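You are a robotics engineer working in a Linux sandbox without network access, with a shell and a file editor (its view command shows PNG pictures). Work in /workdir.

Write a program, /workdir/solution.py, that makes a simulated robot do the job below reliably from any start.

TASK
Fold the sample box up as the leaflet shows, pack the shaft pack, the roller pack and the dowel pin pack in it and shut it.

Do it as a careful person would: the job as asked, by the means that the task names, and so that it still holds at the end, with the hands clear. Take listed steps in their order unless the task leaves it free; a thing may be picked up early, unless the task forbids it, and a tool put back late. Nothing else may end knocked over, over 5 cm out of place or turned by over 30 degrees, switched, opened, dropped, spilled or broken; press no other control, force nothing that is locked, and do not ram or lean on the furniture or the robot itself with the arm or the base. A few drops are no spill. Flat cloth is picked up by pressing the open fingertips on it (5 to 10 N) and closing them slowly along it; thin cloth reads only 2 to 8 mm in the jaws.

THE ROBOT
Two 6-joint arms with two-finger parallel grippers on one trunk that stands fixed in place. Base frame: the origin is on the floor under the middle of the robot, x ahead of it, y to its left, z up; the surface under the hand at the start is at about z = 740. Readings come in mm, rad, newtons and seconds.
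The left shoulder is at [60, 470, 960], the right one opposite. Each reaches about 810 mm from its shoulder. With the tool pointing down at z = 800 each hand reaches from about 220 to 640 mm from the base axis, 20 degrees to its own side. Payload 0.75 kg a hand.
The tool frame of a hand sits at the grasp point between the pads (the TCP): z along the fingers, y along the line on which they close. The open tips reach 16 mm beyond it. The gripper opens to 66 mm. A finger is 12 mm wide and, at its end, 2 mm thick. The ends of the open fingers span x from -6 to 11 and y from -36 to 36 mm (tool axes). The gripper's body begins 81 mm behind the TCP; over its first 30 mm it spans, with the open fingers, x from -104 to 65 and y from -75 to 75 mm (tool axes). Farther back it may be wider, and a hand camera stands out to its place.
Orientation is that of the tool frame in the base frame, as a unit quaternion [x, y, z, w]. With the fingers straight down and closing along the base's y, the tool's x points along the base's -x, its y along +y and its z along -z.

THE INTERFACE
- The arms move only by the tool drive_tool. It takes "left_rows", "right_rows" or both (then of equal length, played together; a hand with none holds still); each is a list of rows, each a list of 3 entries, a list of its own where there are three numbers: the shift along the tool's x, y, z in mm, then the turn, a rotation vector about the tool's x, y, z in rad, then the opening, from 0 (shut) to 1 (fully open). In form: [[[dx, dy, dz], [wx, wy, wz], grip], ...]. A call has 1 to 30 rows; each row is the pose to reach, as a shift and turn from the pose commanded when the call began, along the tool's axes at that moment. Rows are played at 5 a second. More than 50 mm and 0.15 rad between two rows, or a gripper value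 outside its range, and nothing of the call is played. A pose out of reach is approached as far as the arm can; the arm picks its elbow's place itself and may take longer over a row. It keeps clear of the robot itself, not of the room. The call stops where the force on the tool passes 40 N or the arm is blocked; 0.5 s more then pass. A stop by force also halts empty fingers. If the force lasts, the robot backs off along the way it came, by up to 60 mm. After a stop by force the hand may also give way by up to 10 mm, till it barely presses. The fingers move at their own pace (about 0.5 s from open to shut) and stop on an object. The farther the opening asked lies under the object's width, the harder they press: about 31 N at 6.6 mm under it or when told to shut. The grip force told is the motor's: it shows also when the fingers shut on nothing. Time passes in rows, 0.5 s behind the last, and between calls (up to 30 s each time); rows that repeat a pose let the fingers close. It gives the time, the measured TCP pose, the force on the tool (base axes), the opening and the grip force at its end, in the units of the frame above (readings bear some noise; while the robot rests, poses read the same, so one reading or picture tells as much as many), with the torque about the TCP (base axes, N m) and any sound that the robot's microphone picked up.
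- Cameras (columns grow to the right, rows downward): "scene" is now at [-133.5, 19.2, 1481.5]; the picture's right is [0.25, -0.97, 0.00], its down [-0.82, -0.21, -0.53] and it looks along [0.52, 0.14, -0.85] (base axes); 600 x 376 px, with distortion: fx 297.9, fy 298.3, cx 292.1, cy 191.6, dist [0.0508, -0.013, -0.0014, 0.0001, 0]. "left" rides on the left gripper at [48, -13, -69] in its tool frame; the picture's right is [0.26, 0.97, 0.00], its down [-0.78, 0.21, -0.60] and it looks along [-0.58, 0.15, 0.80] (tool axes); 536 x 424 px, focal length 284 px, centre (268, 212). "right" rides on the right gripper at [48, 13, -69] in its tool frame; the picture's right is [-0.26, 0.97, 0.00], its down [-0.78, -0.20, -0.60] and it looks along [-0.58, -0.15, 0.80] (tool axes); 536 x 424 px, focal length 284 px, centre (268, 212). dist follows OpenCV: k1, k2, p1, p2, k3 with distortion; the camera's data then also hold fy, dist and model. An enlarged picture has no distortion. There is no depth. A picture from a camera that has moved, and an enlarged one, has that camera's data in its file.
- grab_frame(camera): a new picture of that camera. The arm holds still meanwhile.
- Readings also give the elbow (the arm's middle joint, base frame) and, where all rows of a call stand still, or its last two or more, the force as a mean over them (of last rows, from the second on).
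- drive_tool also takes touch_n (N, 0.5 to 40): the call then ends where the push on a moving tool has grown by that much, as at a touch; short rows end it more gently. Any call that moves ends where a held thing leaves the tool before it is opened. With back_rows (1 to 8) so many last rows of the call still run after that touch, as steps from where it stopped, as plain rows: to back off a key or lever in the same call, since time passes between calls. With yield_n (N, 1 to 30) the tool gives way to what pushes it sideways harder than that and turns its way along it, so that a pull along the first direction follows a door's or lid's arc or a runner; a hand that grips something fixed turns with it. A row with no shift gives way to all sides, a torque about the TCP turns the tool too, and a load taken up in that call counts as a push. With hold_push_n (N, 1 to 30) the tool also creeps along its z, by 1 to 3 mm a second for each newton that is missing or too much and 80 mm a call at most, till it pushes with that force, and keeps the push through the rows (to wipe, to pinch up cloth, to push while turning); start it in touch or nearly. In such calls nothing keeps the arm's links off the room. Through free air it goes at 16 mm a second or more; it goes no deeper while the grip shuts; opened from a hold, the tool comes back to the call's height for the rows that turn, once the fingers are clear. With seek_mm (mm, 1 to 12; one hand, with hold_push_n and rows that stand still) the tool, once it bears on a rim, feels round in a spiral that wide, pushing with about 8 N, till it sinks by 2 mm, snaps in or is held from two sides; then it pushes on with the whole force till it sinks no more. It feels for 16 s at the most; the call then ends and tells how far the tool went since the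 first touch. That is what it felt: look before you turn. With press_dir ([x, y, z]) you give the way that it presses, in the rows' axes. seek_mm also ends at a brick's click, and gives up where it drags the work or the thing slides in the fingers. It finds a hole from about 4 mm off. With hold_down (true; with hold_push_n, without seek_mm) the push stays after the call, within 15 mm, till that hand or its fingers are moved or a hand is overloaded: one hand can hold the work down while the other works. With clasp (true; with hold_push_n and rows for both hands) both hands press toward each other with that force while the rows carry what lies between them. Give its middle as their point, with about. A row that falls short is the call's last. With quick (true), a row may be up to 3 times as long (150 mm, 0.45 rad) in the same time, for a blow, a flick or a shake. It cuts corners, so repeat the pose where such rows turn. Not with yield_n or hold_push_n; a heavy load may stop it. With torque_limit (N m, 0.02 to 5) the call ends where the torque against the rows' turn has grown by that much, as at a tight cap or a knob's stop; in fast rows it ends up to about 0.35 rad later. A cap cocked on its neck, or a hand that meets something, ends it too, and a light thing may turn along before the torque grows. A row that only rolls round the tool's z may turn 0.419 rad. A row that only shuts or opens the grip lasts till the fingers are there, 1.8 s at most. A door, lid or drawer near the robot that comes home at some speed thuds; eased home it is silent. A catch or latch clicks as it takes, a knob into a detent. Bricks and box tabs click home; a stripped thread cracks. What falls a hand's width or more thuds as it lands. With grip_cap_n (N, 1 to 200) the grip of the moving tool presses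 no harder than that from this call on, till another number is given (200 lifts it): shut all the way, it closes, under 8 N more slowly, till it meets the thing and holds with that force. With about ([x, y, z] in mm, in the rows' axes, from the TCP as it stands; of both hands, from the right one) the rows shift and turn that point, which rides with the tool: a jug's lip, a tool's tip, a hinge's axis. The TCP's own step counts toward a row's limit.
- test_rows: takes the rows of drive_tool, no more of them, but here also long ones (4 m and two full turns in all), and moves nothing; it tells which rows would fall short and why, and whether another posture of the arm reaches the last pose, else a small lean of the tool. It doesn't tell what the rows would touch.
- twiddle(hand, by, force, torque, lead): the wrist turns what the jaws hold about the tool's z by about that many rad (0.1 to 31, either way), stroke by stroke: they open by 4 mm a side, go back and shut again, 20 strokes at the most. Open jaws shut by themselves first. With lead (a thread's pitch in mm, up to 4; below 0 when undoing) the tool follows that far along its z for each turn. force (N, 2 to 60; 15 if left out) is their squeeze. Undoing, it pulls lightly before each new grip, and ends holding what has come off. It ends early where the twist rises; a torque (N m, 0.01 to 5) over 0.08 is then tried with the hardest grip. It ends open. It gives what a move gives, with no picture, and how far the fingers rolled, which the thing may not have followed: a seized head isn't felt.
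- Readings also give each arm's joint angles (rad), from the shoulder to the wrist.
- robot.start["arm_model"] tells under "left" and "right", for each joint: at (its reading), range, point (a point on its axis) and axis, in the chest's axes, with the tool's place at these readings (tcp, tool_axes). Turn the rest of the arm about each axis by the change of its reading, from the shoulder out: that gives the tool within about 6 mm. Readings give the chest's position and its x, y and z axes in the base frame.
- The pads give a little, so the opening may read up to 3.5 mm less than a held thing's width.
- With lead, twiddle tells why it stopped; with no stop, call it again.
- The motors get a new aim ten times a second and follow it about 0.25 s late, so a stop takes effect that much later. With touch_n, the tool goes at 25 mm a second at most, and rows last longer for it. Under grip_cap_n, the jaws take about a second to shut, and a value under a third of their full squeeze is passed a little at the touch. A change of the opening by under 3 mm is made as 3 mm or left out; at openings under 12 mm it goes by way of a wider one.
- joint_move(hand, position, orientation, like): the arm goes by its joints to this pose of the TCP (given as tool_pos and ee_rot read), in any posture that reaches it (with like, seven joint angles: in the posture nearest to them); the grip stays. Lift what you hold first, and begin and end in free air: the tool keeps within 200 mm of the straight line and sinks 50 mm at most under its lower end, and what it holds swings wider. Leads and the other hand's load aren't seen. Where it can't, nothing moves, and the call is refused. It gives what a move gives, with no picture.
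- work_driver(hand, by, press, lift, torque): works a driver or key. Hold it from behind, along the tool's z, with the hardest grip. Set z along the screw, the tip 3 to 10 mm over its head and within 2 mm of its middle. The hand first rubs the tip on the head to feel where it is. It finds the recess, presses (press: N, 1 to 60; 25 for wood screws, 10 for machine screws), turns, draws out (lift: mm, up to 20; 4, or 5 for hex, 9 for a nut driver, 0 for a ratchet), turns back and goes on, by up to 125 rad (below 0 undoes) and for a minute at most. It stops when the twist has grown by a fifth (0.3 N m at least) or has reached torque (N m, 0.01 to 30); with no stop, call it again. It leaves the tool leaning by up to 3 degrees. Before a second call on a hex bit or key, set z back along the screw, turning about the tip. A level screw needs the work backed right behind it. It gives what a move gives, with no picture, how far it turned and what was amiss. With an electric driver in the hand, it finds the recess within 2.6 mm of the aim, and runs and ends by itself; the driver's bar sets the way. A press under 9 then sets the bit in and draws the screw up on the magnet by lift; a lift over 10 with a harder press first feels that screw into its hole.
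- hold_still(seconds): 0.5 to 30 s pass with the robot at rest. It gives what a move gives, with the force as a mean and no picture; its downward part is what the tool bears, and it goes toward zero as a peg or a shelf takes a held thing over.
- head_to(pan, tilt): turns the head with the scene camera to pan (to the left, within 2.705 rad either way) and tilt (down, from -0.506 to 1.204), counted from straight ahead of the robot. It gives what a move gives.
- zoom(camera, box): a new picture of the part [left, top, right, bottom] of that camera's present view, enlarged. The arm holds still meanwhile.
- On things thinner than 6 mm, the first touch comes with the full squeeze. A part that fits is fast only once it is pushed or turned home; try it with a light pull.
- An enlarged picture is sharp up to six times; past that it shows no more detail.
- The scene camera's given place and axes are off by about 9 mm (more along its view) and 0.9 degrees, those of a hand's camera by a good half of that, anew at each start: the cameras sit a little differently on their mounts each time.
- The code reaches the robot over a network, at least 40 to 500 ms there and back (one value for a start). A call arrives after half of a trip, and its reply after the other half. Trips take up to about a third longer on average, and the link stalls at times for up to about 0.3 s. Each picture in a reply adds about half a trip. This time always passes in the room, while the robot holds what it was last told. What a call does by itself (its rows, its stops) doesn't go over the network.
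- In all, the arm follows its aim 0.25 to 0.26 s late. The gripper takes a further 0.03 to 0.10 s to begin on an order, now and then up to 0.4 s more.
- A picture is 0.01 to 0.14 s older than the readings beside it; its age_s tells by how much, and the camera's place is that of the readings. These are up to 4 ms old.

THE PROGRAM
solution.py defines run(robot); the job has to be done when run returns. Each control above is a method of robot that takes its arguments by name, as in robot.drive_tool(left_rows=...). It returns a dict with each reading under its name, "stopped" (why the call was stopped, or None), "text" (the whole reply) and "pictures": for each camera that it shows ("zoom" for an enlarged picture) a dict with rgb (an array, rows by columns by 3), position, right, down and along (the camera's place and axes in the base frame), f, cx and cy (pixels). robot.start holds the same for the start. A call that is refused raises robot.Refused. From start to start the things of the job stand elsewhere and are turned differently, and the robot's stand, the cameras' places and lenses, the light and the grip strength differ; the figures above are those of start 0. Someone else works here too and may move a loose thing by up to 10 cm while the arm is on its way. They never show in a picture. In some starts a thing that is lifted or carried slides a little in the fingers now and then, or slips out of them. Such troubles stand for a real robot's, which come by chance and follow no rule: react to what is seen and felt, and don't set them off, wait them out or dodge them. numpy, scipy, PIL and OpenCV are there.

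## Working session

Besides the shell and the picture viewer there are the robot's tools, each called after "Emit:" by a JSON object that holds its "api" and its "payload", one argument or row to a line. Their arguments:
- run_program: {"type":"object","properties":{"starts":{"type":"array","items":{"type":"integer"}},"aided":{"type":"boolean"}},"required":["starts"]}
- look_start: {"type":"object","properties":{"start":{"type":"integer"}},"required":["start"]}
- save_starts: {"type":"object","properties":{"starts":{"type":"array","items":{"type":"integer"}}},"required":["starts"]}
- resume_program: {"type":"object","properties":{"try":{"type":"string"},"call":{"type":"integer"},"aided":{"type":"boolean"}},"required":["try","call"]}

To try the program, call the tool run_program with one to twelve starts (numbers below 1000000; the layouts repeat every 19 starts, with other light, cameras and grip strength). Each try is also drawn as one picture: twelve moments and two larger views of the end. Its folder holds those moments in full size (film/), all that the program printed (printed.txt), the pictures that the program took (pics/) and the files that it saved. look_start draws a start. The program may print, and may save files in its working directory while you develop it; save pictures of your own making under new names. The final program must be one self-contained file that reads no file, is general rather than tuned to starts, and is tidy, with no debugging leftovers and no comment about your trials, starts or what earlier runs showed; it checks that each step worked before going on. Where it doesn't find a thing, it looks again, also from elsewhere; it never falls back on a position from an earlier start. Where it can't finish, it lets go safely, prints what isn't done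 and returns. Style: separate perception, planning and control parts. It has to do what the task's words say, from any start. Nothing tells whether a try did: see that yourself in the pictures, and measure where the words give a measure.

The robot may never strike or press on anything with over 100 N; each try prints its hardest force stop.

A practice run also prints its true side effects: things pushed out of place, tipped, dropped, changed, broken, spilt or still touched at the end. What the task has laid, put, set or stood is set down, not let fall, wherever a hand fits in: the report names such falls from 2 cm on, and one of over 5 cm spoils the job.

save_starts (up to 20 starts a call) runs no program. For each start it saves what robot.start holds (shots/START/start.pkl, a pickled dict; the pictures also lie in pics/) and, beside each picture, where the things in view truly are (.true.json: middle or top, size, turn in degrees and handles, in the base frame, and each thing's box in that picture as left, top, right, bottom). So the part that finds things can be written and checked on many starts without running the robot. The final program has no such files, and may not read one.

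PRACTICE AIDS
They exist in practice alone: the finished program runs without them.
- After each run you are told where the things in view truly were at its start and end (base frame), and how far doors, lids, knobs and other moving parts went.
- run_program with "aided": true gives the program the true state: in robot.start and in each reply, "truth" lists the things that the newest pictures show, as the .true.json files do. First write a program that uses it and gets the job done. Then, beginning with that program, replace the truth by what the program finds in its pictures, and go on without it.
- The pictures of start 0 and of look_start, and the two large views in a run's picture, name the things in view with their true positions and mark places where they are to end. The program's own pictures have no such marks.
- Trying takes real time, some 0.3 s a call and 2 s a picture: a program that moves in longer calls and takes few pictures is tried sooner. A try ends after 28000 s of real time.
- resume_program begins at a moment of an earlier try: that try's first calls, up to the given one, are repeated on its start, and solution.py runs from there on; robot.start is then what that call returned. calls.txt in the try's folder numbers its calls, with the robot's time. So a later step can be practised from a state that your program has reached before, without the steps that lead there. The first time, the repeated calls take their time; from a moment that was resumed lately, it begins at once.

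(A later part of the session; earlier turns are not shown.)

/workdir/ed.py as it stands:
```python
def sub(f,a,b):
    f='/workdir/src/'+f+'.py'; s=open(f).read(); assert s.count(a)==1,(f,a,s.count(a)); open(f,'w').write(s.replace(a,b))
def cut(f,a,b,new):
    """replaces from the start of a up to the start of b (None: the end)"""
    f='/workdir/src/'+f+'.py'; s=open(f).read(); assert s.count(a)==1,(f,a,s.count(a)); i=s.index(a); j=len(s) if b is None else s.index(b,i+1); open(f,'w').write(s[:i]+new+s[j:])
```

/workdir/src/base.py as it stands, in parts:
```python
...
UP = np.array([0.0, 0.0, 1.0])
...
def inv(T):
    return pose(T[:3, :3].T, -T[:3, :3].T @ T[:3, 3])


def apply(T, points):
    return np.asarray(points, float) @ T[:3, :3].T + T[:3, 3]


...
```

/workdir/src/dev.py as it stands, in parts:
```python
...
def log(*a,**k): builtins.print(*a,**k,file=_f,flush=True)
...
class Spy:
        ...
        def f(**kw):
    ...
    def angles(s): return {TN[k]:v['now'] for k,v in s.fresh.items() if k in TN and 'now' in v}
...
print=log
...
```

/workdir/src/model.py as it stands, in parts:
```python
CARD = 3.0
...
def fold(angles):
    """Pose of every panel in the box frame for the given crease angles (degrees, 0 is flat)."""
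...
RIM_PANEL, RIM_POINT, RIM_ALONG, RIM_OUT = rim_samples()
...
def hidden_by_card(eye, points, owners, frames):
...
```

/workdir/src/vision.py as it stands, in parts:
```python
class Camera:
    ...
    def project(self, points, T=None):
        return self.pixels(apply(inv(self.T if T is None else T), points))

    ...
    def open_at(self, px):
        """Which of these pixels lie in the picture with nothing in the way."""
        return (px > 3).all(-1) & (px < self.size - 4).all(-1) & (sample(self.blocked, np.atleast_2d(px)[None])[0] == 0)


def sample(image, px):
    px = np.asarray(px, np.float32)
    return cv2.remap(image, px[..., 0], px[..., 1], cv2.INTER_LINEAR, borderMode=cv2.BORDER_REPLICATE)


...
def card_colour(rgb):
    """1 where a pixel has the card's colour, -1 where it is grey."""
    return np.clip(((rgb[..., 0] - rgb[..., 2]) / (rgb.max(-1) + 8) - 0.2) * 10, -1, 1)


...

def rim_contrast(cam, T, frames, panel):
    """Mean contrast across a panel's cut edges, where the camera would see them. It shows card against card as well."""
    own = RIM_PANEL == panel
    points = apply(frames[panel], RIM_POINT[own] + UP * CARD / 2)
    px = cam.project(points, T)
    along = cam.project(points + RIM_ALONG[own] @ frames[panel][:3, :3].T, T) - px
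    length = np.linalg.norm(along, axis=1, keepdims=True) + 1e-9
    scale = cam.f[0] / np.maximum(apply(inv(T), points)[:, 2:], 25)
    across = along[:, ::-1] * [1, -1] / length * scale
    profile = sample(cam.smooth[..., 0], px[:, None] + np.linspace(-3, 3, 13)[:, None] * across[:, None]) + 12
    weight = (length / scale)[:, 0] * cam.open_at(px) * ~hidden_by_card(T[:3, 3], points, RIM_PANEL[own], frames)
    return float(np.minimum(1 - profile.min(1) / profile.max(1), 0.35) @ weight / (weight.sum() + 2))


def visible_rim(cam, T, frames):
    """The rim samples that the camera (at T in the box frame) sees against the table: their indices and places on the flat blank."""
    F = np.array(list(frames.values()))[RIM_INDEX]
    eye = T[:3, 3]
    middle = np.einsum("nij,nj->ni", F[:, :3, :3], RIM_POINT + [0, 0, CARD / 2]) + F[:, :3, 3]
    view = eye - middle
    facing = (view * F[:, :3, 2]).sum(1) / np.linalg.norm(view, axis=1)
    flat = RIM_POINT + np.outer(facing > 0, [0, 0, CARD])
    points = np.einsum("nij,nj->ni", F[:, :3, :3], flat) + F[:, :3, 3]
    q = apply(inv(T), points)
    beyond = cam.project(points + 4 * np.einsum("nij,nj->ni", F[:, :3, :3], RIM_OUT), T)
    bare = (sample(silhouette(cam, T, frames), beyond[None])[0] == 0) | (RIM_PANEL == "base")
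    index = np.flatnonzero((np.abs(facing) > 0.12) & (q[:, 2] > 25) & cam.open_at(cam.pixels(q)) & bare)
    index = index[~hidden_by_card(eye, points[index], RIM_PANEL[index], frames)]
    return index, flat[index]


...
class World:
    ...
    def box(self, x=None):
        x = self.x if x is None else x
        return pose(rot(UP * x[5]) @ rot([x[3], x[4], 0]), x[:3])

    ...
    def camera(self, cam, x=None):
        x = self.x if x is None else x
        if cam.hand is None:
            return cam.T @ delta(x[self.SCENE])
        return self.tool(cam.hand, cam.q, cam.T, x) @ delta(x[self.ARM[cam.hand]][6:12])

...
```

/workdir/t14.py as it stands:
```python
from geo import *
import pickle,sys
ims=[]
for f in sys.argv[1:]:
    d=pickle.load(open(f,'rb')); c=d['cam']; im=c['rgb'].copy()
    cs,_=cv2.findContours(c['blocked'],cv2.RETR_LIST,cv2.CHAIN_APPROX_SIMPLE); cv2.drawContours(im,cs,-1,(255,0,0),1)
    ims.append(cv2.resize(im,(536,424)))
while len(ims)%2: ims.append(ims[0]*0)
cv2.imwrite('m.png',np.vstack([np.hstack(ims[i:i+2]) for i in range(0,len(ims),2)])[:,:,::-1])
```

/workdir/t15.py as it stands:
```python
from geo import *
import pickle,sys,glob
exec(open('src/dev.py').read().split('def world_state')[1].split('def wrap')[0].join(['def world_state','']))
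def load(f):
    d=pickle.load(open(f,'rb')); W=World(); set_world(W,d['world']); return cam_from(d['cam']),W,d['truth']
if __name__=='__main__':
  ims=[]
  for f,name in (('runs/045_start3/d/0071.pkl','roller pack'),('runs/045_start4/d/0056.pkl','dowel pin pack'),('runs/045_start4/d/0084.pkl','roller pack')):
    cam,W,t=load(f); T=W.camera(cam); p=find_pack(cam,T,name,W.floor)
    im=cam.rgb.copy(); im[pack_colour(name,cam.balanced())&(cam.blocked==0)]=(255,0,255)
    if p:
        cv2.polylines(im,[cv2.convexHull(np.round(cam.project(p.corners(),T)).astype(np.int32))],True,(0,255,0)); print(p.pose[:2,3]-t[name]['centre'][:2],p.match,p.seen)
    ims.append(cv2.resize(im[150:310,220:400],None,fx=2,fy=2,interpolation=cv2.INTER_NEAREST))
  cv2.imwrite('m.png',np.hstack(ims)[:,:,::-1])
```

Emit:
{"api": "run_program", "payload": {
  "starts": [4,8,13,10],
  "aided": true
}}

```text
start 4: the program ran to its end; ended at 984 s after 530 calls; force stops 0; side effects: samples is still touched; picture: runs/047_start4/film.png
truly, at the start (base frame, mm): sample box middle [418.0, 340.0, 741.0], turned 24.0 degrees; shaft pack middle [355.0, -15.0, 752.0], turned 52.0 degrees; sample box inside top [418.0, 342.0, 743.0], turned 24.0 degrees; roller pack middle [518.0, 66.0, 754.0], turned 57.0 degrees; dowel pin pack middle [575.0, -43.0, 750.0], turned 76.0 degrees; new wheel middle [530.0, -800.0, 756.0], turned -78.0 degrees; sample box back wall middle [374.0, 439.0, 741.0], turned to -0.0 degrees (shut 90.0, open 0.0); sample box left back ear middle [262.0, 389.0, 741.0], turned to 0.0 degrees (shut 90.0, open 0.0); sample box left side middle [306.0, 291.0, 741.0], turned to 0.0 degrees (shut 90.0, open 0.0); sample box right back ear middle [487.0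, 489.0, 741.0], turned to 0.0 degrees (shut 90.0, open 0.0); sample box lid middle [333.0, 534.0, 741.0], turned to 0.0 degrees (shut 90.0, open 0.0); sample box right side middle [531.0, 390.0, 741.0], turned to 0.0 degrees (shut 90.0, open 0.0); sample box front wall middle [462.0, 241.0, 741.0], turned to -0.0 degrees (shut 90.0, open 0.0); sample box left lid wing middle [229.0, 491.0, 741.0], turned to 0.0 degrees (shut 90.0, open 0.0); sample box right lid wing middle [434.0, 582.0, 741.0], turned to 0.0 degrees (shut 90.0, open 0.0); sample box wall top middle [474.0, 214.0, 741.0], turned to -0.0 degrees (shut 90.0, open 0.0)
truly, at the end (base frame, mm): sample box middle [410.0, 64.0, 741.0], turned -2.0 degrees; shaft pack middle [522.0, -259.0, 752.0], turned -1.0 degrees; sample box inside top [410.0, 65.0, 743.0], turned -2.0 degrees; roller pack middle [292.0, -263.0, 754.0], turned 170.0 degrees; dowel pin pack middle [382.0, -268.0, 750.0], turned 0.0 degrees; sample box back wall middle [415.0, 172.0, 742.0], turned to 0.0 degrees (shut 90.0, open 0.0); sample box right back ear middle [482.0, 138.0, 770.0], turned to 92.1 degrees (shut 90.0, open 0.0); sample box left back ear middle [342.0, 146.0, 772.0], turned to 86.5 degrees (shut 90.0, open 0.0); sample box right side middle [508.0, 60.0, 768.0], turned to 86.4 degrees (shut 90.0, open 0.0); sample box left side middle [310.0, 68.0, 768.0], turned to 81.5 degrees (shut 90.0, open 0.0); sample box lid middle [419.0, 275.0, 742.0], turned to -0.0 degrees (shut 90.0, open 0.0); sample box left front ear middle [336.0, -8.0, 772.0], turned to 96.9 degrees (shut 90.0, open 0.0); sample box inner wall middle [404.0, -104.0, 742.0], turned to 0.1 degrees (shut 90.0, open 0.0); sample box wall top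 middle [405.0, -74.0, 742.0], turned to -0.1 degrees (shut 90.0, open 0.0); sample box front wall middle [406.0, -44.0, 742.0], turned to 0.0 degrees (shut 90.0, open 0.0); sample box left lid wing middle [306.0, 283.0, 742.0], turned to 0.0 degrees (shut 90.0, open 0.0)
truly, parts that move: sample box back wall turns from 90 (shut) to 0 (open) degrees: -0 at the start, -0 to -0 on the way, 0 at the end; sample box left back ear turns from 90 (shut) to 0 (open) degrees: 0 at the start, -46 to 160.2 on the way, 86.5 at the end; sample box left side turns from 90 (shut) to 0 (open) degrees: 0 at the start, 0 to 152.4 on the way, 81.5 at the end; sample box right back ear turns from 90 (shut) to 0 (open) degrees: 0 at the start, -72.5 to 161.2 on the way, 92.1 at the end; sample box lid turns from 90 (shut) to 0 (open) degrees: 0 at the start, 0 to 0 on the way, -0 at the end; sample box right side turns from 90 (shut) to 0 (open) degrees: 0 at the start, 0 to 160.5 on the way, 86.4 at the end; sample box front wall turns from 90 (shut) to 0 (open) degrees: -0 at the start, -0 to 0.2 on the way, 0 at the end; sample box left lid wing turns from 90 (shut) to 0 (open) degrees: 0 at the start, 0 to 0 on the way, 0 at the end

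start 8: the program ran to its end; ended at 876 s after 494 calls; force stops 0; side effects: samples is still touched; picture: runs/047_start8/film.png
truly, at the start (base frame, mm): sample box middle [452.0, 286.0, 741.0], turned 2.0 degrees; shaft pack middle [360.0, 72.0, 752.0], turned 2.0 degrees; sample box inside top [452.0, 288.0, 743.0], turned 2.0 degrees; roller pack middle [487.0, -61.0, 754.0], turned -93.0 degrees; dowel pin pack middle [596.0, -116.0, 750.0], turned -76.0 degrees; sample box back wall middle [449.0, 394.0, 741.0], turned to -0.0 degrees (shut 90.0, open 0.0); sample box right back ear middle [572.0, 397.0, 741.0], turned to 0.0 degrees (shut 90.0, open 0.0); sample box lid middle [446.0, 497.0, 741.0], turned to 0.0 degrees (shut 90.0, open 0.0); sample box right side middle [575.0, 290.0, 741.0], turned to 0.0 degrees (shut 90.0, open 0.0); sample box left back ear middle [326.0, 390.0, 741.0], turned to 0.0 degrees (shut 90.0, open 0.0); sample box right lid wing middle [558.0, 504.0, 741.0], turned to 0.0 degrees (shut 90.0, open 0.0); sample box left side middle [329.0, 282.0, 741.0], turned to 0.0 degrees (shut 90.0, open 0.0); sample box left lid wing middle [333.0, 497.0, 741.0], turned to 0.0 degrees (shut 90.0, open 0.0); sample box front wall middle [455.0, 178.0, 741.0], turned to -0.0 degrees (shut 90.0, open 0.0); sample box right front ear middle [578.0, 182.0, 741.0], turned to -0.0 degrees (shut 90.0, open 0.0); sample box lid flap middle [443.0, 596.0, 741.0], turned to 0.0 degrees (shut 90.0, open 0.0)
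truly, at the end (base frame, mm): sample box middle [415.0, 65.0, 741.0], turned -2.0 degrees; shaft pack middle [542.0, -256.0, 752.0], turned -1.0 degrees; sample box inside top [415.0, 67.0, 743.0], turned -2.0 degrees; roller pack middle [393.0, -259.0, 754.0], turned 180.0 degrees; dowel pin pack middle [297.0, -265.0, 750.0], turned 172.0 degrees; sample box back wall middle [417.0, 173.0, 742.0], turned to 0.0 degrees (shut 90.0, open 0.0); sample box left back ear middle [345.0, 148.0, 772.0], turned to 85.1 degrees (shut 90.0, open 0.0); sample box right back ear middle [485.0, 143.0, 769.0], turned to 86.7 degrees (shut 90.0, open 0.0); sample box left side middle [314.0, 68.0, 768.0], turned to 80.5 degrees (shut 90.0, open 0.0); sample box right side middle [512.0, 62.0, 768.0], turned to 88.0 degrees (shut 90.0, open 0.0); sample box lid middle [420.0, 276.0, 742.0], turned to -0.0 degrees (shut 90.0, open 0.0); sample box left front ear middle [340.0, -8.0, 772.0], turned to 97.1 degrees (shut 90.0, open 0.0); sample box inner wall middle [410.0, -103.0, 742.0], turned to 0.0 degrees (shut 90.0, open 0.0); sample box wall top middle [411.0, -73.0, 742.0], turned to -0.0 degrees (shut 90.0, open 0.0); sample box front wall middle [412.0, -43.0, 742.0], turned to 0.0 degrees (shut 90.0, open 0.0); sample box left lid wing middle [308.0, 282.0, 742.0], turned to 0.0 degrees (shut 90.0, open 0.0)
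truly, parts that move: sample box back wall turns from 90 (shut) to 0 (open) degrees: -0 at the start, -0 to -0 on the way, 0 at the end; sample box right back ear turns from 90 (shut) to 0 (open) degrees: 0 at the start, -74.6 to 160.9 on the way, 86.7 at the end; sample box lid turns from 90 (shut) to 0 (open) degrees: 0 at the start, 0 to 0 on the way, -0 at the end; sample box right side turns from 90 (shut) to 0 (open) degrees: 0 at the start, 0 to 160.6 on the way, 88 at the end; sample box left back ear turns from 90 (shut) to 0 (open) degrees: 0 at the start, -43.1 to 162.7 on the way, 85.1 at the end; sample box right lid wing turns from 90 (shut) to 0 (open) degrees: 0 at the start, 0 to 0 on the way, 0 at the end; sample box left side turns from 90 (shut) to 0 (open) degrees: 0 at the start, 0 to 151.7 on the way, 80.5 at the end; sample box left lid wing turns from 90 (shut) to 0 (open) degrees: 0 at the start, 0 to 0 on the way, 0 at the end

start 13: the program ran to its end; ended at 722 s after 451 calls; force stops 0; side effects: samples is still touched; picture: runs/047_start13/film.png
truly, at the start (base frame, mm): sample box middle [348.0, 208.0, 741.0], turned -8.0 degrees; shaft pack middle [524.0, -1.0, 752.0], turned 161.0 degrees; sample box inside top [348.0, 210.0, 743.0], turned -8.0 degrees; roller pack middle [302.0, -178.0, 754.0], turned -113.0 degrees; dowel pin pack middle [271.0, -68.0, 750.0], turned -140.0 degrees; sample box inner wall middle [326.0, 42.0, 741.0], turned to -0.0 degrees (shut 90.0, open 0.0); sample box wall top middle [330.0, 71.0, 741.0], turned to -0.0 degrees (shut 90.0, open 0.0); sample box front wall middle [334.0, 101.0, 741.0], turned to -0.0 degrees (shut 90.0, open 0.0); sample box right side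 middle [470.0, 192.0, 741.0], turned to 0.0 degrees (shut 90.0, open 0.0); sample box back wall middle [363.0, 315.0, 741.0], turned to -0.0 degrees (shut 90.0, open 0.0); sample box left front ear middle [212.0, 118.0, 741.0], turned to -0.0 degrees (shut 90.0, open 0.0); sample box left side middle [226.0, 224.0, 741.0], turned to 0.0 degrees (shut 90.0, open 0.0); sample box right front ear middle [456.0, 85.0, 741.0], turned to -0.0 degrees (shut 90.0, open 0.0); sample box right back ear middle [485.0, 298.0, 741.0], turned to 0.0 degrees (shut 90.0, open 0.0); sample box left back ear middle [241.0, 331.0, 741.0], turned to 0.0 degrees (shut 90.0, open 0.0); sample box lid middle [376.0, 417.0, 741.0], turned to 0.0 degrees (shut 90.0, open 0.0)
truly, at the end (base frame, mm): sample box middle [415.0, 24.0, 741.0], turned -3.0 degrees; shaft pack middle [541.0, -274.0, 752.0], turned 179.0 degrees; sample box inside top [415.0, 26.0, 743.0], turned -3.0 degrees; roller pack middle [308.0, -280.0, 754.0], turned 179.0 degrees; dowel pin pack middle [400.0, -298.0, 750.0], turned -90.0 degrees; sample box front wall middle [410.0, -84.0, 742.0], turned to 0.1 degrees (shut 90.0, open 0.0); sample box wall top middle [408.0, -114.0, 742.0], turned to -0.0 degrees (shut 90.0, open 0.0); sample box inner wall middle [407.0, -144.0, 742.0], turned to 0.0 degrees (shut 90.0, open 0.0); sample box left front ear middle [297.0, -75.0, 766.0], turned to -27.9 degrees (shut 90.0, open 0.0); sample box right front ear middle [526.0, -83.0, 767.0], turned to -37.5 degrees (shut 90.0, open 0.0); sample box right side middle [513.0, 19.0, 768.0], turned to 86.6 degrees (shut 90.0, open 0.0); sample box left side middle [315.0, 29.0, 768.0], turned to 82.1 degrees (shut 90.0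, open 0.0); sample box lid middle [426.0, 235.0, 741.0], turned to 0.0 degrees (shut 90.0, open 0.0); sample box right back ear middle [488.0, 96.0, 770.0], turned to 95.5 degrees (shut 90.0, open 0.0); sample box back wall middle [421.0, 132.0, 741.0], turned to -0.0 degrees (shut 90.0, open 0.0); sample box right lid wing middle [538.0, 233.0, 742.0], turned to 0.0 degrees (shut 90.0, open 0.0)
truly, parts that move: sample box inner wall turns from 90 (shut) to 0 (open) degrees: -0 at the start, -0 to -0 on the way, 0 at the end; sample box wall top turns from 90 (shut) to 0 (open) degrees: -0 at the start, -0 to -0 on the way, -0 at the end; sample box front wall turns from 90 (shut) to 0 (open) degrees: -0 at the start, -0 to 0.2 on the way, 0.1 at the end; sample box right side turns from 90 (shut) to 0 (open) degrees: 0 at the start, 0 to 160.5 on the way, 86.6 at the end; sample box back wall turns from 90 (shut) to 0 (open) degrees: -0 at the start, -0 to 0.1 on the way, -0 at the end; sample box left front ear turns from 90 (shut) to 0 (open) degrees: -0 at the start, -58.5 to 0.1 on the way, -27.9 at the end; sample box left side turns from 90 (shut) to 0 (open) degrees: 0 at the start, 0 to 155.4 on the way, 82.1 at the end; sample box right front ear turns from 90 (shut) to 0 (open) degrees: -0 at the start, -76 to -0 on the way, -37.5 at the end

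start 10: the program ran to its end; ended at 789 s after 453 calls; force stops 0; side effects: samples is still touched; picture: runs/047_start10/film.png
truly, at the start (base frame, mm): sample box middle [347.0, 102.0, 741.0], turned -10.0 degrees; shaft pack middle [576.0, -216.0, 752.0], turned 97.0 degrees; sample box inside top [348.0, 104.0, 743.0], turned -10.0 degrees; roller pack middle [481.0, -209.0, 754.0], turned 160.0 degrees; dowel pin pack middle [258.0, -245.0, 750.0], turned -124.0 degrees; sample box back wall middle [366.0, 209.0, 741.0], turned to -0.0 degrees (shut 90.0, open 0.0); sample box left side middle [226.0, 124.0, 741.0], turned to 0.0 degrees (shut 90.0, open 0.0); sample box front wall middle [328.0, -4.0, 741.0], turned to -0.0 degrees (shut 90.0, open 0.0); sample box right side middle [469.0, 81.0, 741.0], turned to 0.0 degrees (shut 90.0, open 0.0); sample box left back ear middle [245.0, 229.0, 741.0], turned to 0.0 degrees (shut 90.0, open 0.0); sample box wall top middle [323.0, -34.0, 741.0], turned to -0.0 degrees (shut 90.0, open 0.0); sample box left front ear middle [207.0, 18.0, 741.0], turned to -0.0 degrees (shut 90.0, open 0.0); sample box right back ear middle [487.0, 187.0, 741.0], turned to 0.0 degrees (shut 90.0, open 0.0); sample box inner wall middle [318.0, -63.0, 741.0], turned to -0.0 degrees (shut 90.0, open 0.0); sample box right front ear middle [450.0, -25.0, 741.0], turned to -0.0 degrees (shut 90.0, open 0.0); sample box lid middle [384.0, 310.0, 741.0], turned to 0.0 degrees (shut 90.0, open 0.0)
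truly, at the end (base frame, mm): sample box middle [421.0, 32.0, 741.0], turned 4.0 degrees; shaft pack middle [543.0, -348.0, 752.0], turned 0.0 degrees; sample box inside top [421.0, 33.0, 743.0], turned 4.0 degrees; roller pack middle [478.0, -276.0, 754.0], turned -179.0 degrees; dowel pin pack middle [284.0, -284.0, 750.0], turned 180.0 degrees; sample box back wall middle [413.0, 140.0, 742.0], turned to 0.0 degrees (shut 90.0, open 0.0); sample box left back ear middle [345.0, 105.0, 771.0], turned to 89.3 degrees (shut 90.0, open 0.0); sample box right back ear middle [483.0, 118.0, 769.0], turned to 84.0 degrees (shut 90.0, open 0.0); sample box left side middle [322.0, 24.0, 768.0], turned to 83.9 degrees (shut 90.0, open 0.0); sample box right side middle [518.0, 39.0, 768.0], turned to 89.0 degrees (shut 90.0, open 0.0); sample box lid middle [405.0, 242.0, 742.0], turned to -0.0 degrees (shut 90.0, open 0.0); sample box left front ear middle [357.0, -48.0, 771.0], turned to 97.0 degrees (shut 90.0, open 0.0); sample box inner wall middle [434.0, -135.0, 742.0], turned to 0.1 degrees (shut 90.0, open 0.0); sample box wall top middle [432.0, -106.0, 742.0], turned to -0.1 degrees (shut 90.0, open 0.0); sample box front wall middle [429.0, -76.0, 742.0], turned to 0.0 degrees (shut 90.0, open 0.0); sample box left lid wing middle [293.0, 237.0, 742.0], turned to 0.0 degrees (shut 90.0, open 0.0)
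truly, parts that move: sample box back wall turns from 90 (shut) to 0 (open) degrees: -0 at the start, -0 to -0 on the way, 0 at the end; sample box left side turns from 90 (shut) to 0 (open) degrees: 0 at the start, 0 to 158.7 on the way, 83.9 at the end; sample box front wall turns from 90 (shut) to 0 (open) degrees: -0 at the start, -0 to 0.1 on the way, 0 at the end; sample box right side turns from 90 (shut) to 0 (open) degrees: 0 at the start, 0 to 160.4 on the way, 89 at the end; sample box left back ear turns from 90 (shut) to 0 (open) degrees: 0 at the start, -69.8 to 162.8 on the way, 89.3 at the end; sample box wall top turns from 90 (shut) to 0 (open) degrees: -0 at the start, -0.1 to -0 on the way, -0.1 at the end; sample box left front ear turns from 90 (shut) to 0 (open) degrees: -0 at the start, -69.9 to 163.6 on the way, 97 at the end; sample box right back ear turns from 90 (shut) to 0 (open) degrees: 0 at the start, -72 to 160.6 on the way, 84 at the end
```

```bash
cd /workdir && grep -v "^   \." runs/047_start10/log.txt | awk '/checkpoint park_packs/{f=1} f' | cut -c1-190 | head -90
```

```text
== checkpoint park_packs call 89 t=122.5
  stand [349.4  98.2  -5.2] ['sideR'] 16
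> drag [349.4  98.2 740.  174.8   0. ] #89 t=122
  #99 t=137 bring:1928 scene s=0.94 n=234 z=0 [351.8 100.2  -5.5] err=[-3.2 -1.8 -0.5] 
  #100 t=137 bring:1929 right s=0.82 n=111 z=2 [351.9 100.   -5.4] err=[-3.1 -2.  -0.4] 
> lift_edge sideR 7 #100 t=137
  #112 t=157 lift:1948 left s=0.87 n=98 z=1 [349.7 101.   -4.8] err=[-2.3 -3.  -0.8] sideR=16
> hold base front #112 t=157
  #117 t=163 hold:1938 left s=0.85 n=82 z=0 [349.6 101.2  -4.8] err=[-2.4 -2.8 -0.8] sideR=16
> push_over sideR 155.07246376811597 #117 t=163
  #128 t=182 bend:1963 left s=0.82 n=74 z=7 [348.9 100.9  -4.7] err=[-2.1 -3.1 -0.7] sideR=77/80 earBR=-12 earFR=-25~10/-12
> push_over sideR 171.67082037002646 #128 t=182
  #138 t=197 bend:1963 left s=0.77 n=76 z=6 [349.  101.2  -4.6] err=[-2.  -1.8 -0.6] sideR=92 earBR=-36 earFR=-39
  stand [411.2  23.8   2.6] ['sideL', 'back ears', 'front ears'] 13
> drag [ 411.2   23.8  740.  -177.4    0. ] #140 t=203
  #152 t=220 bring:1928 scene s=0.94 n=301 z=3 [410.5  27.3   1.9] err=[-3.5 -1.7 -0.1] sideR=90 earBR=-36 earFR=-39
  #153 t=220 bring:1929 right s=0.81 n=119 z=2 [410.5  26.7   1.9] err=[-3.5 -2.3 -0.1] sideR=90 earBR=-36 earFR=-39
> lift_edge sideL 7 #153 t=220
  #165 t=239 lift:1948 left s=0.86 n=118 z=1 [410.6  27.1   1.9] err=[-3.4 -2.9 -0.1] sideR=90 earBR=-36 earFR=-39 sideL=16
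> hold base front #165 t=239
  #170 t=246 hold:1938 left s=0.84 n=103 z=0 [410.8  27.1   1.9] err=[-3.2 -2.9 -0.1] sideR=90 earBR=-36 earFR=-39 sideL=16
> push_over sideL 155.07246376811597 #170 t=246
  #181 t=264 bend:1963 left s=0.80 n=88 z=3 [411.2  27.8   1.9] err=[-2.8 -2.2 -0.1] sideR=90 earBR=-36 earFR=-39 sideL=83 earBL=-33 earFL=-33
== checkpoint raise_sides call 181 t=264.3
> fold_ear earBL #181 t=264
  likeliest earBL 4.0 / 84.9
  #193 t=288 fold_ears:1985 left s=0.76 n=91 z=1 [411.1  26.8   1.7] err=[-2.9 -3.2 -0.3] sideR=90 earBR=-36 earFR=-39 sideL=85 earBL=4~5/85 earFL=-33
> fold_ear earBL #193 t=288
  likeliest earBL 88.0 / 89.5
  #204 t=311 fold_ears:1985 left s=0.76 n=92 z=1 [411.1  26.5   1.7] err=[-2.9 -3.5 -0.3] sideR=90 earBR=-36 earFR=-39 sideL=86 earBL=88~5 earFL=-33
> fold_ear earBR #204 t=311
  likeliest earBR 80.0 / 84.3
  #216 t=335 fold_ears:1985 left s=0.77 n=84 z=1 [411.8  26.4   1.7] err=[-2.2 -3.6 -0.3] sideR=90 earBR=80~5/84 earFR=-39 sideL=86 earBL=88~5 earFL=-33
> hold base back #218 t=339
  #223 t=346 hold:1938 right s=0.95 n=60 z=1 [411.3  27.2   1.8] err=[-3.7 -2.8 -0.2] sideR=90 earBR=80~5/84 earFR=-39 sideL=86 earBL=88~5 earFL=-33
> fold_ear earFL #223 t=346
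  likeliest earFL 0.0 / 85.0
  #234 t=368 fold_ears:1985 right s=0.79 n=90 z=0 [411.4  27.2   2. ] err=[-3.6 -2.8  0. ] sideR=90 earBR=79~4/84 earFR=-39 sideL=86~3 earBL=88~5 earFL=0~5/85
> fold_ear earFL #234 t=368
  likeliest earFL 0.0 / 89.1
  #245 t=391 fold_ears:1985 right s=0.84 n=88 z=0 [411.7  27.    2.1] err=[-4.3 -4.   0.1] sideR=90 earBR=79~4/84 earFR=-39 sideL=86~3 earBL=88~5 earFL=0~5/89
> fold_ear earFL #245 t=391
  likeliest earFL 0.0 / 91.2
  #256 t=414 fold_ears:1985 right s=0.85 n=96 z=0 [411.9  27.4   2.3] err=[-4.1 -3.6 -0.7] sideR=90 earBR=78~3/84 earFR=-39 sideL=86~3/83 earBL=88~5 earFL=0~5/91
Trying again, since an ear doesn't stay folded.
  #266 t=430 start_over:2080 scene s=0.93 n=271 z=3 [412.3  27.6   2.2] err=[-3.7 -2.4 -0.8] sideR=89 earBR=80~3 earFR=-39 sideL=86~3 earBL=88~5 earFL=2~2
  #267 shaft pack scene [ 535.4 -350.1  740.   179.2] m=0.93 seen=1.00 h=24.0 err=[-7.6 -2.1 -0.8] z=752.0
  #267 roller pack scene [ 473.2 -278.8  740.    -1.5] m=0.90 seen=1.00 h=28.0 err=[-4.8 -2.8 -2.5] z=754.0
  #267 dowel pin pack scene [ 279.2 -285.9  740.   178.5] m=0.97 seen=1.00 h=20.0 err=[-4.8 -1.9 -1.5] z=750.0
> hold base back #267 t=430
  #272 t=439 hold:1938 right s=0.85 n=92 z=0 [412.5  26.9   2.3] err=[-3.5 -3.1 -0.7] sideR=89 earBR=80~3/84 earFR=-39 sideL=86~3/83 earBL=88~5 earFL=2~2/91
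> fold_ear earFL #272 t=439
  likeliest earFL 0.0 / 93.1
  #283 t=462 fold_ears:1985 right s=0.83 n=87 z=0 [412.5  26.7   2.4] err=[-4.5 -3.3 -0.6] sideR=89 earBR=80~3/84 earFR=-39 sideL=86~3 earBL=88~5 earFL=0~5/93
> fold_ear earFL #283 t=462
  likeliest earFL 4.0 / 94.0
  #294 t=484 fold_ears:1985 right s=0.85 n=100 z=0 [413.4  27.    2.6] err=[-3.6 -3.  -0.4] sideR=89 earBR=80~3/84 earFR=-39 sideL=86~3/83 earBL=88~5 earFL=4~5/94
> fold_ear earFL #294 t=484
  likeliest earFL 0.0 / 94.1
  #305 t=507 fold_ears:1985 right s=0.83 n=93 z=0 [413.6  27.2   2.7] err=[-4.4 -2.8 -0.3] sideR=89 earBR=80~2/84 earFR=-39 sideL=86~3/83 earBL=88~5 earFL=0~5/94
Trying again, since an ear doesn't stay folded.
  #315 t=523 start_over:2080 scene s=0.91 n=263 z=1 [413.6  27.7   2.6] err=[-4.4 -2.3 -0.4] sideR=89 earBR=80~2 earFR=-39 sideL=86~3 earBL=88~5 earFL=2~2
  #316 shaft pack scene [ 535.3 -350.2  740.   179.2] m=0.93 seen=1.00 h=24.0 err=[-7.7 -2.2 -0.8] z=752.0
  #316 roller pack scene [ 472.1 -278.7  740.    -1.4] m=0.91 seen=1.00 h=28.0 err=[-5.9 -2.7 -2.4] z=754.0
  #316 dowel pin pack scene [ 279.  -285.8  740.   179.2] m=0.97 seen=1.00 h=20.0 err=[-5.  -1.8 -0.8] z=750.0
> hold base back #316 t=523
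  #321 t=532 hold:1938 right s=0.84 n=90 z=0 [413.6  27.1   2.6] err=[-4.4 -2.9 -0.4] sideR=89 earBR=80~2/84 earFR=-39 sideL=86~3/83 earBL=88~5 earFL=2~2/94
> fold_ear earFL #321 t=532
  likeliest earFL 0.0 / 94.1
  #332 t=555 fold_ears:1985 right s=0.85 n=99 z=0 [413.8  27.1   2.7] err=[-4.2 -2.9 -0.3] sideR=89 earBR=80~2/84 earFR=-39 sideL=86~3 earBL=88~5 earFL=0~5/94
> fold_ear earFL #332 t=555
  likeliest earFL 0.0 / 95.2
  #343 t=578 fold_ears:1985 right s=0.83 n=82 z=0 [413.9  27.2   2.9] err=[-4.1 -3.8 -0.1] sideR=89 earBR=80~2/84 earFR=-39 sideL=86~3 earBL=88~5 earFL=0~5/95
> fold_ear earFL #343 t=578
  likeliest earFL 4.0 / 95.6
  #354 t=601 fold_ears:1985 right s=0.84 n=101 z=0 [414.6  27.6   3.1] err=[-4.4 -3.4  0.1] sideR=89 earBR=80~2/84 earFR=-39 sideL=86~3/83 earBL=88~5 earFL=4~5/96
Trying again, since an ear doesn't stay folded.
  #364 t=617 start_over:2080 scene s=0.90 n=260 z=1 [414.6  28.    3. ] err=[-4.4 -3.   0. ] sideR=88 earBR=80~2 earFR=-39 sideL=86~3 earBL=88~5 earFL=4~5
  #365 shaft pack scene [ 535.1 -350.2  740.   179.2] m=0.93 seen=1.00 h=24.0 err=[-7.9 -2.2 -0.8] z=752.0
  #365 roller pack scene [ 473.2 -278.9  740.    -1.4] m=0.90 seen=1.00 h=28.0 err=[-4.8 -2.9 -2.4] z=754.0
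  #365 dowel pin pack scene [ 279.  -286.   740.   179.3] m=0.96 seen=1.00 h=20.0 err=[-5.  -2.  -0.7] z=750.0
> hold base back #365 t=617
  #370 t=626 hold:1938 right s=0.84 n=97 z=0 [414.4  27.5   3.1] err=[-4.6 -3.5  0.1] sideR=88 earBR=80~2/84 earFR=-39 sideL=86~3/83 earBL=88~5 earFL=4~5/96
> fold_ear earFL #370 t=626
  likeliest earFL 0.0 / 96.2
  #381 t=649 fold_ears:1985 right s=0.83 n=88 z=0 [415.1  27.7   3.2] err=[-3.9 -3.3 -0.8] sideR=88 earBR=80~2/84 earFR=-39 sideL=86~3/83 earBL=88~5 earFL=0~5/96
> fold_ear earFL #381 t=649
  likeliest earFL 0.0 / 96.2
  #392 t=671 fold_ears:1985 right s=0.83 n=91 z=0 [415.4  27.7   3.3] err=[-4.6 -3.3 -0.7] sideR=89 earBR=80~2/84 earFR=-39 sideL=86~3 earBL=88~5 earFL=0~5/96
> fold_ear earFL #392 t=671
```

```bash
cd /workdir && python3 t14.py runs/047_start10/d/0181.pkl runs/047_start10/d/0193.pkl runs/047_start10/d/0223.pkl runs/047_start10/d/0234.pkl runs/047_start10/d/0153.pkl runs/047_start10/d/0266.pkl
```

```text
(no output)
```

View /workdir/m.png

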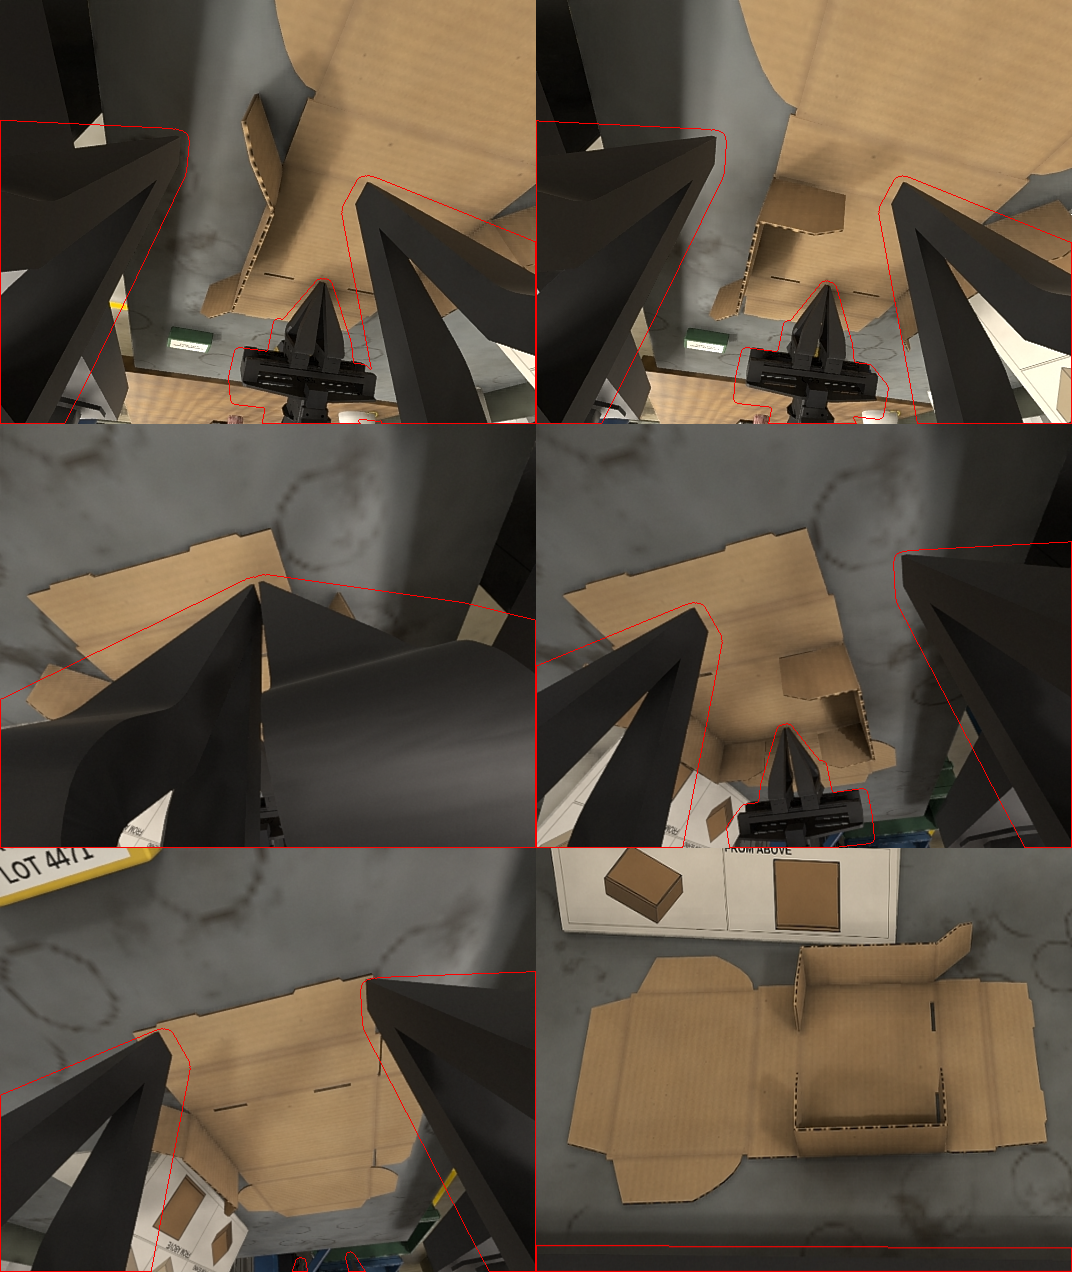

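```bash
cd /workdir && python3 - <<'E'
from ed import *
cut('vision','def rim_contrast(','def visible_rim(','''def rim_contrast(cam, T, frames, panel):
    """Mean contrast across a panel's raised cut edges, where the camera would see them. It shows card against card as well."""
    own = RIM_PANEL == panel
    points = apply(frames[panel], RIM_POINT[own] + UP * CARD / 2)
    px = cam.project(points, T)
    along = cam.project(points + RIM_ALONG[own] @ frames[panel][:3, :3].T, T) - px
    length = np.linalg.norm(along, axis=1, keepdims=True) + 1e-9
    scale = cam.f[0] / np.maximum(apply(inv(T), points)[:, 2:], 25)
    across = along[:, ::-1] * [1, -1] / length * scale
    profile = sample(cam.smooth, px[:, None] + np.linspace(-3, 3, 13)[:, None] * across[:, None]) + 12
    contrast = np.minimum(1 - profile[..., 0].min(1) / profile[..., 0].max(1), 0.35) * (card_colour(profile).max(1) > 0)
    weight = (length / scale)[:, 0] * cam.open_at(px) * (points[:, 2] > 15) * ~hidden_by_card(T[:3, 3], points, RIM_PANEL[own], frames)
    return float(contrast @ weight / (weight.sum() + 2))


''')
E
cat > t17.py <<'E'
from t15 import *
import re
C=np.arange(-60,125,4)
for d in sorted(glob.glob('runs/047*')):
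    last=None;out=[]
    for l in open(d+'/log.txt'):
        m=re.match(r'> (fold_ear|push_over) (\w+)',l)
        if m: last=m[2] if m[1]=='fold_ear' else 'earB'+m[2][-1]
        m=re.match(r'  #(\d+) t=\d+ (fold_ears|bend)',l)
        if m:
            cam,W,t=load(f'{d}/d/{int(m[1]):04d}.pkl')
            nm={'B':'back','F':'front'}[last[3]];tt=t.get(f"{'left' if last[4]=='L' else 'right'} {nm} ear")
            T=inv(W.box())@W.camera(cam);sc=np.array([rim_contrast(cam,T,fold({**W.angles(),last:a}),last) for a in C])
            k=sc.argmax(); other=sc[(C>45)!=(C[k]>45)].max()
            out.append(f"{last[3:]} {C[k]}/{tt and round(tt['now'])} {sc[k]:.2f}:{other:.2f}")
    print(d,' | '.join(out[:11]))
E
python3 t17.py; for s in 4 8 13; do echo == $s; grep -v "^   \." runs/047_start$s/log.txt | grep -E "stand|^> (drag|lift|push)|NOFIT|REFUSED|EXTRA|Trying|bend:|lift:|bring:.*right" | cut -c1-150 | head -32; done
```

```text
runs/047_start10 BR -16/-12 0.27:0.06 | BR 4/-37 0.22:0.07 | BL -36/-33 0.30:0.06 | BL 84/85 0.31:0.21 | BL 88/90 0.31:0.21 | BR 84/84 0.29:0.19 | FL 4/85 0.26:0.22 | FL 0/89 0.26:0.21 | FL 4/91 0.26:0.21 | FL 0/93 0.26:0.21 | FL 4/94 0.27:0.21
runs/047_start13 BR -16/-10 0.25:0.06 | BR 4/-37 0.23:0.06 | BL -28/-28 0.29:0.07 | BL 88/87 0.29:0.20 | BR 84/86 0.26:0.19 | BR 88/90 0.26:0.20 | BR 88/92 0.25:0.20 | BR 88/93 0.24:0.19 | BR 92/94 0.25:0.20 | BR 88/94 0.25:0.20 | BR 92/95 0.24:0.20
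runs/047_start4 BR -12/-10 0.30:0.06 | BR -48/-37 0.23:0.05 | BL -32/-29 0.26:0.06 | BL 88/87 0.30:0.20 | BR 84/87 0.26:0.17 | BR 92/91 0.27:0.20 | BR 92/93 0.27:0.18 | FL 4/87 0.24:0.23 | FL 4/92 0.23:0.20 | FL 4/93 0.25:0.22 | FL 4/95 0.24:0.24
runs/047_start8 BR -12/-9 0.30:0.05 | BR -44/-38 0.24:0.06 | BL -32/-27 0.28:0.06 | BL 88/86 0.30:0.21 | BR 88/87 0.26:0.17 | FL 4/85 0.25:0.23 | FL 4/89 0.26:0.24 | FL 4/92 0.26:0.24 | FL 4/94 0.26:0.24 | FL 4/95 0.24:0.24 | FL 4/96 0.25:0.24
== 4
  stand [408.6 169.9  -4.1] ['sideR', 'sideL', 'back ears'] 16
> drag [408.6 169.9 740.  175.9   0. ] #108 t=174
  #117 t=191 bring:1929 right s=0.65 n=39 z=1 [408.7 207.4  19.8] err=[-9.3  0.4  0.8] 
> drag [408.6 169.9 740.  175.9   0. ] #117 t=191
  #130 t=211 bring:1929 right s=0.85 n=126 z=1 [420.8 165.6  -1.6] err=[-8.2  0.6  0.4] 
> lift_edge sideR 7 #138 t=224
  #149 t=244 lift:1948 left s=0.85 n=97 z=2 [417.1 164.8  -1.2] err=[-7.9 -0.2  0.8] sideR=17
> push_over sideR 155.07246376811597 #154 t=252
  #166 t=271 bend:1963 left s=0.76 n=62 z=10 [415.7 165.5  -0.3] err=[-7.3 -0.5 -0.3] sideR=76/80 earBR=-9 earFR=-25~10/-10
> push_over sideR 172.71279849962397 #166 t=271
  #178 t=290 bend:1963 left s=0.76 n=73 z=6 [415.5 165.5  -0.2] err=[-7.5 -0.5 -0.2] sideR=92 earBR=-37 earFR=-39
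> lift_edge sideL 7 #180 t=295
  #189 t=311 lift:1948 left s=0.83 n=116 z=1 [415.9 165.7  -0.2] err=[-9.1 -0.3  0.8] sideR=92 earBR=-37 earFR=-39 sideL=16
> push_over sideL 155.07246376811597 #194 t=318
  #205 t=337 bend:1963 left s=0.73 n=75 z=2 [417.  165.6  -0.3] err=[-9.  -0.4  0.7] sideR=92 earBR=-37 earFR=-39 sideL=84/81 earBL=-29 earFL=-31
  stand [385.1  62.   -0.2] ['front ears'] 16
> drag [385.1  62.  740.  179.8   0. ] #254 t=444
  #265 t=460 bring:1929 right s=0.78 n=90 z=1 [394.6  70.5   0.1] err=[-6.4  0.5  0.1] sideR=85 earBR=91~5 earFR=-39 sideL=84 earBL=88~5 earFL=-30
Trying again, since an ear doesn't stay folded.
  stand [392.1  64.3  -2.5] ['front ears'] 16
> drag [392.1  64.3 740.  177.5   0. ] #315 t=560
  #324 t=574 bring:1929 right s=0.79 n=95 z=1 [394.6  65.   -1.6] err=[-7.4  1.   0.4] sideR=85 earBR=91~2 earFR=-39 sideL=81~3 earBL=88~5 earFL=4~5/9
Trying again, since an ear doesn't stay folded.
Trying again, since an ear doesn't stay folded.
  stand [397.4  62.7  -3.5] ['front ears'] 16
> drag [397.4  62.7 740.  176.5   0. ] #454 t=838
  #465 t=852 bring:1929 right s=0.80 n=95 z=1 [399.4  63.4  -3. ] err=[-7.6  0.4 -0. ] sideR=85 earBR=91~2 earFR=-39 sideL=81~3 earBL=88~5 earFL=4~5/9
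Trying again, since an ear doesn't stay folded.
== 8
  stand [410.6 167.3  -3.7] ['sideR', 'sideL', 'back ears'] 16
> drag [410.6 167.3 740.  176.3   0. ] #94 t=141
  #104 t=160 bring:1929 right s=0.84 n=119 z=1 [422.2 186.9  -2.6] err=[-0.8 -1.1 -0.6] 
> drag [410.6 167.3 740.  176.3   0. ] #104 t=160
  #113 t=172 bring:1929 right s=0.86 n=113 z=1 [413.5 170.   -3.9] err=[-0.5 -1.   0.1] 
> lift_edge sideR 7 #119 t=182
  #130 t=201 lift:1948 left s=0.83 n=103 z=3 [409.5 170.6  -3.5] err=[ 0.5 -1.4 -0.5] sideR=17
> push_over sideR 155.07246376811597 #135 t=209
  #147 t=227 bend:1963 left s=0.76 n=73 z=12 [407.  171.4  -2.7] err=[ 1.  -0.6 -0.7] sideR=75/79 earBR=-9 earFR=-25~10/-9
> push_over sideR 173.33013561670137 #147 t=227
  #160 t=247 bend:1963 left s=0.70 n=68 z=7 [406.3 171.5  -2.1] err=[ 1.3 -1.5 -0.1] sideR=91 earBR=-37 earFR=-38
> lift_edge sideL 7 #162 t=251
  #171 t=267 lift:1948 left s=0.76 n=113 z=4 [403.3 171.6  -2.2] err=[-0.7 -2.4 -0.2] sideR=91 earBR=-36 earFR=-38
> lift_edge sideL 7 #171 t=267
  #183 t=286 lift:1948 left s=0.76 n=112 z=4 [400.3 173.1  -2.6] err=[ 0.3 -1.9 -0.6] sideR=91 earBR=-36 earFR=-38
> lift_edge sideL 9 #183 t=286
  #192 t=303 lift:1948 left s=0.77 n=114 z=1 [398.5 173.9  -3. ] err=[ 0.5 -2.1  0. ] sideR=91 earBR=-36 earFR=-38 sideL=13
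> lift_edge sideL 5 #192 t=303
  #204 t=322 lift:1948 left s=0.76 n=113 z=3 [396.3 174.9  -3.3] err=[ 0.3 -2.1 -0.3] sideR=91 earBR=-36 earFR=-38 sideL=22
> push_over sideL 155.07246376811597 #209 t=328
  #217 t=344 bend:1963 left s=0.65 n=69 z=2 [397.1 174.5  -3.5] err=[ 1.1 -2.5 -0.5] sideR=91 earBR=-36 earFR=-38 sideL=83/80 earBL=-26 earFL=-29
  stand [406.9  50.9  -3.3] ['front ears'] 16
> drag [406.9  50.9 740.  176.7   0. ] #242 t=397
  #253 t=412 bring:1929 right s=0.80 n=99 z=2 [409.3  61.7  -4.3] err=[ 0.3 -0.3 -0.3] sideR=87 earBR=88~5 earFR=-38 sideL=83 earBL=88~5/85 earFL=-28
Trying again, since an ear doesn't stay folded.
Trying again, since an ear doesn't stay folded.
Trying again, since an ear doesn't stay folded.
Trying again, since an ear doesn't stay folded.
== 13
> lift_edge sideR 7 #96 t=124
  #108 t=144 lift:1948 left s=0.84 n=94 z=1 [345.2 211.4  -7.1] err=[-1.8  2.4 -0.1] sideR=10
> lift_edge sideR 7 #108 t=144
  #120 t=162 lift:1948 left s=0.84 n=95 z=6 [339.8 212.6  -6.9] err=[-1.2  1.6  0.1] sideR=21
> push_over sideR 155.07246376811597 #125 t=168
  #137 t=186 bend:1963 left s=0.77 n=70 z=10 [338.7 213.2  -6.9] err=[-1.3  3.2  0.1] sideR=75/79 earBR=-10 earFR=-25~10/-10
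> push_over sideR 173.30908239574086 #137 t=186
  #147 t=200 bend:1963 left s=0.75 n=76 z=11 [338.  212.9  -6.7] err=[-2.   2.9  0.3] sideR=87/90 earBR=-37 earFR=-37
  stand [413.5  27.4  -2. ] ['sideL', 'back ears', 'front ears'] 16
> drag [413.5  27.4 740.  178.    0. ] #149 t=205
  #161 t=221 bring:1929 right s=0.77 n=108 z=3 [389.   93.2  -4.4] err=[-0.   3.2  0.6] sideR=87 earBR=-37 earFR=-38
> drag [413.5  27.4 740.  178.    0. ] #161 t=221
  #171 t=234 bring:1929 right s=0.77 n=111 z=2 [413.9  27.6  -2.5] err=[-0.1  2.6  0.5] sideR=87 earBR=-37 earFR=-38
> lift_edge sideL 7 #171 t=234
  #183 t=252 lift:1948 left s=0.83 n=109 z=0 [414.4  27.8  -2.6] err=[-0.6  2.8  0.4] sideR=87 earBR=-37 earFR=-38 sideL=15
> push_over sideL 155.07246376811597 #188 t=258
  #197 t=273 bend:1963 left s=0.74 n=69 z=2 [416.3  27.4  -2.9] err=[-0.7  3.4  0.1] sideR=87/89 earBR=-37 earFR=-38 sideL=85/82 earBL=-27 earFL=-30
Trying again, since an ear doesn't stay folded.
Trying again, since an ear doesn't stay folded.
Trying again, since an ear doesn't stay folded.
Trying again, since an ear doesn't stay folded.
```

```bash
cd /workdir && python3 - <<'E'
from ed import *
sub('vision','''    """Mean contrast across a panel's raised cut edges, where the camera would see them. It shows card against card as well."""''','''    """Mean contrast across a panel's raised cut edges, where the camera would see them against other card."""''')
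sub('vision','''np.linspace(-3, 3, 13)[:, None] * across[:, None]) + 12
    contrast = np.minimum(1 - profile[..., 0].min(1) / profile[..., 0].max(1), 0.35) * (card_colour(profile).max(1) > 0)
''','''np.linspace(-4, 4, 17)[:, None] * across[:, None])
    red = profile[:, 2:-2, 0] + 12
    contrast = np.minimum(1 - red.min(1) / red.max(1), 0.35) * (card_colour(profile[:, [0, -1]]).min(1) > 0)
''')
E
python3 t17.py
```

```text
runs/047_start10 BR -12/-12 0.17:0.06 | BR -36/-37 0.13:0.07 | BL -32/-33 0.19:0.06 | BL 84/85 0.31:0.07 | BL 88/90 0.31:0.07 | BR 84/84 0.29:0.11 | FL 88/85 0.22:0.06 | FL 92/89 0.21:0.07 | FL 96/91 0.21:0.07 | FL 96/93 0.21:0.07 | FL 96/94 0.21:0.07
runs/047_start13 BR -12/-10 0.15:0.06 | BR 8/-37 0.13:0.06 | BL -24/-28 0.23:0.07 | BL 88/87 0.29:0.09 | BR 84/86 0.26:0.07 | BR 88/90 0.26:0.11 | BR 88/92 0.25:0.09 | BR 88/93 0.24:0.09 | BR 92/94 0.25:0.10 | BR 88/94 0.25:0.09 | BR 92/95 0.24:0.13
runs/047_start4 BR -8/-10 0.24:0.06 | BR -36/-37 0.11:0.05 | BL -12/-29 0.16:0.06 | BL 88/87 0.30:0.08 | BR 84/87 0.26:0.08 | BR 92/91 0.27:0.11 | BR 92/93 0.27:0.09 | FL 88/87 0.23:0.07 | FL 92/92 0.20:0.06 | FL 92/93 0.22:0.07 | FL 92/95 0.24:0.07
runs/047_start8 BR -12/-9 0.30:0.05 | BR -40/-38 0.17:0.06 | BL -16/-27 0.25:0.06 | BL 88/86 0.30:0.09 | BR 88/87 0.26:0.17 | FL 88/85 0.23:0.06 | FL 92/89 0.24:0.07 | FL 92/92 0.24:0.07 | FL 96/94 0.24:0.06 | FL 96/95 0.24:0.06 | FL 96/96 0.24:0.06
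```

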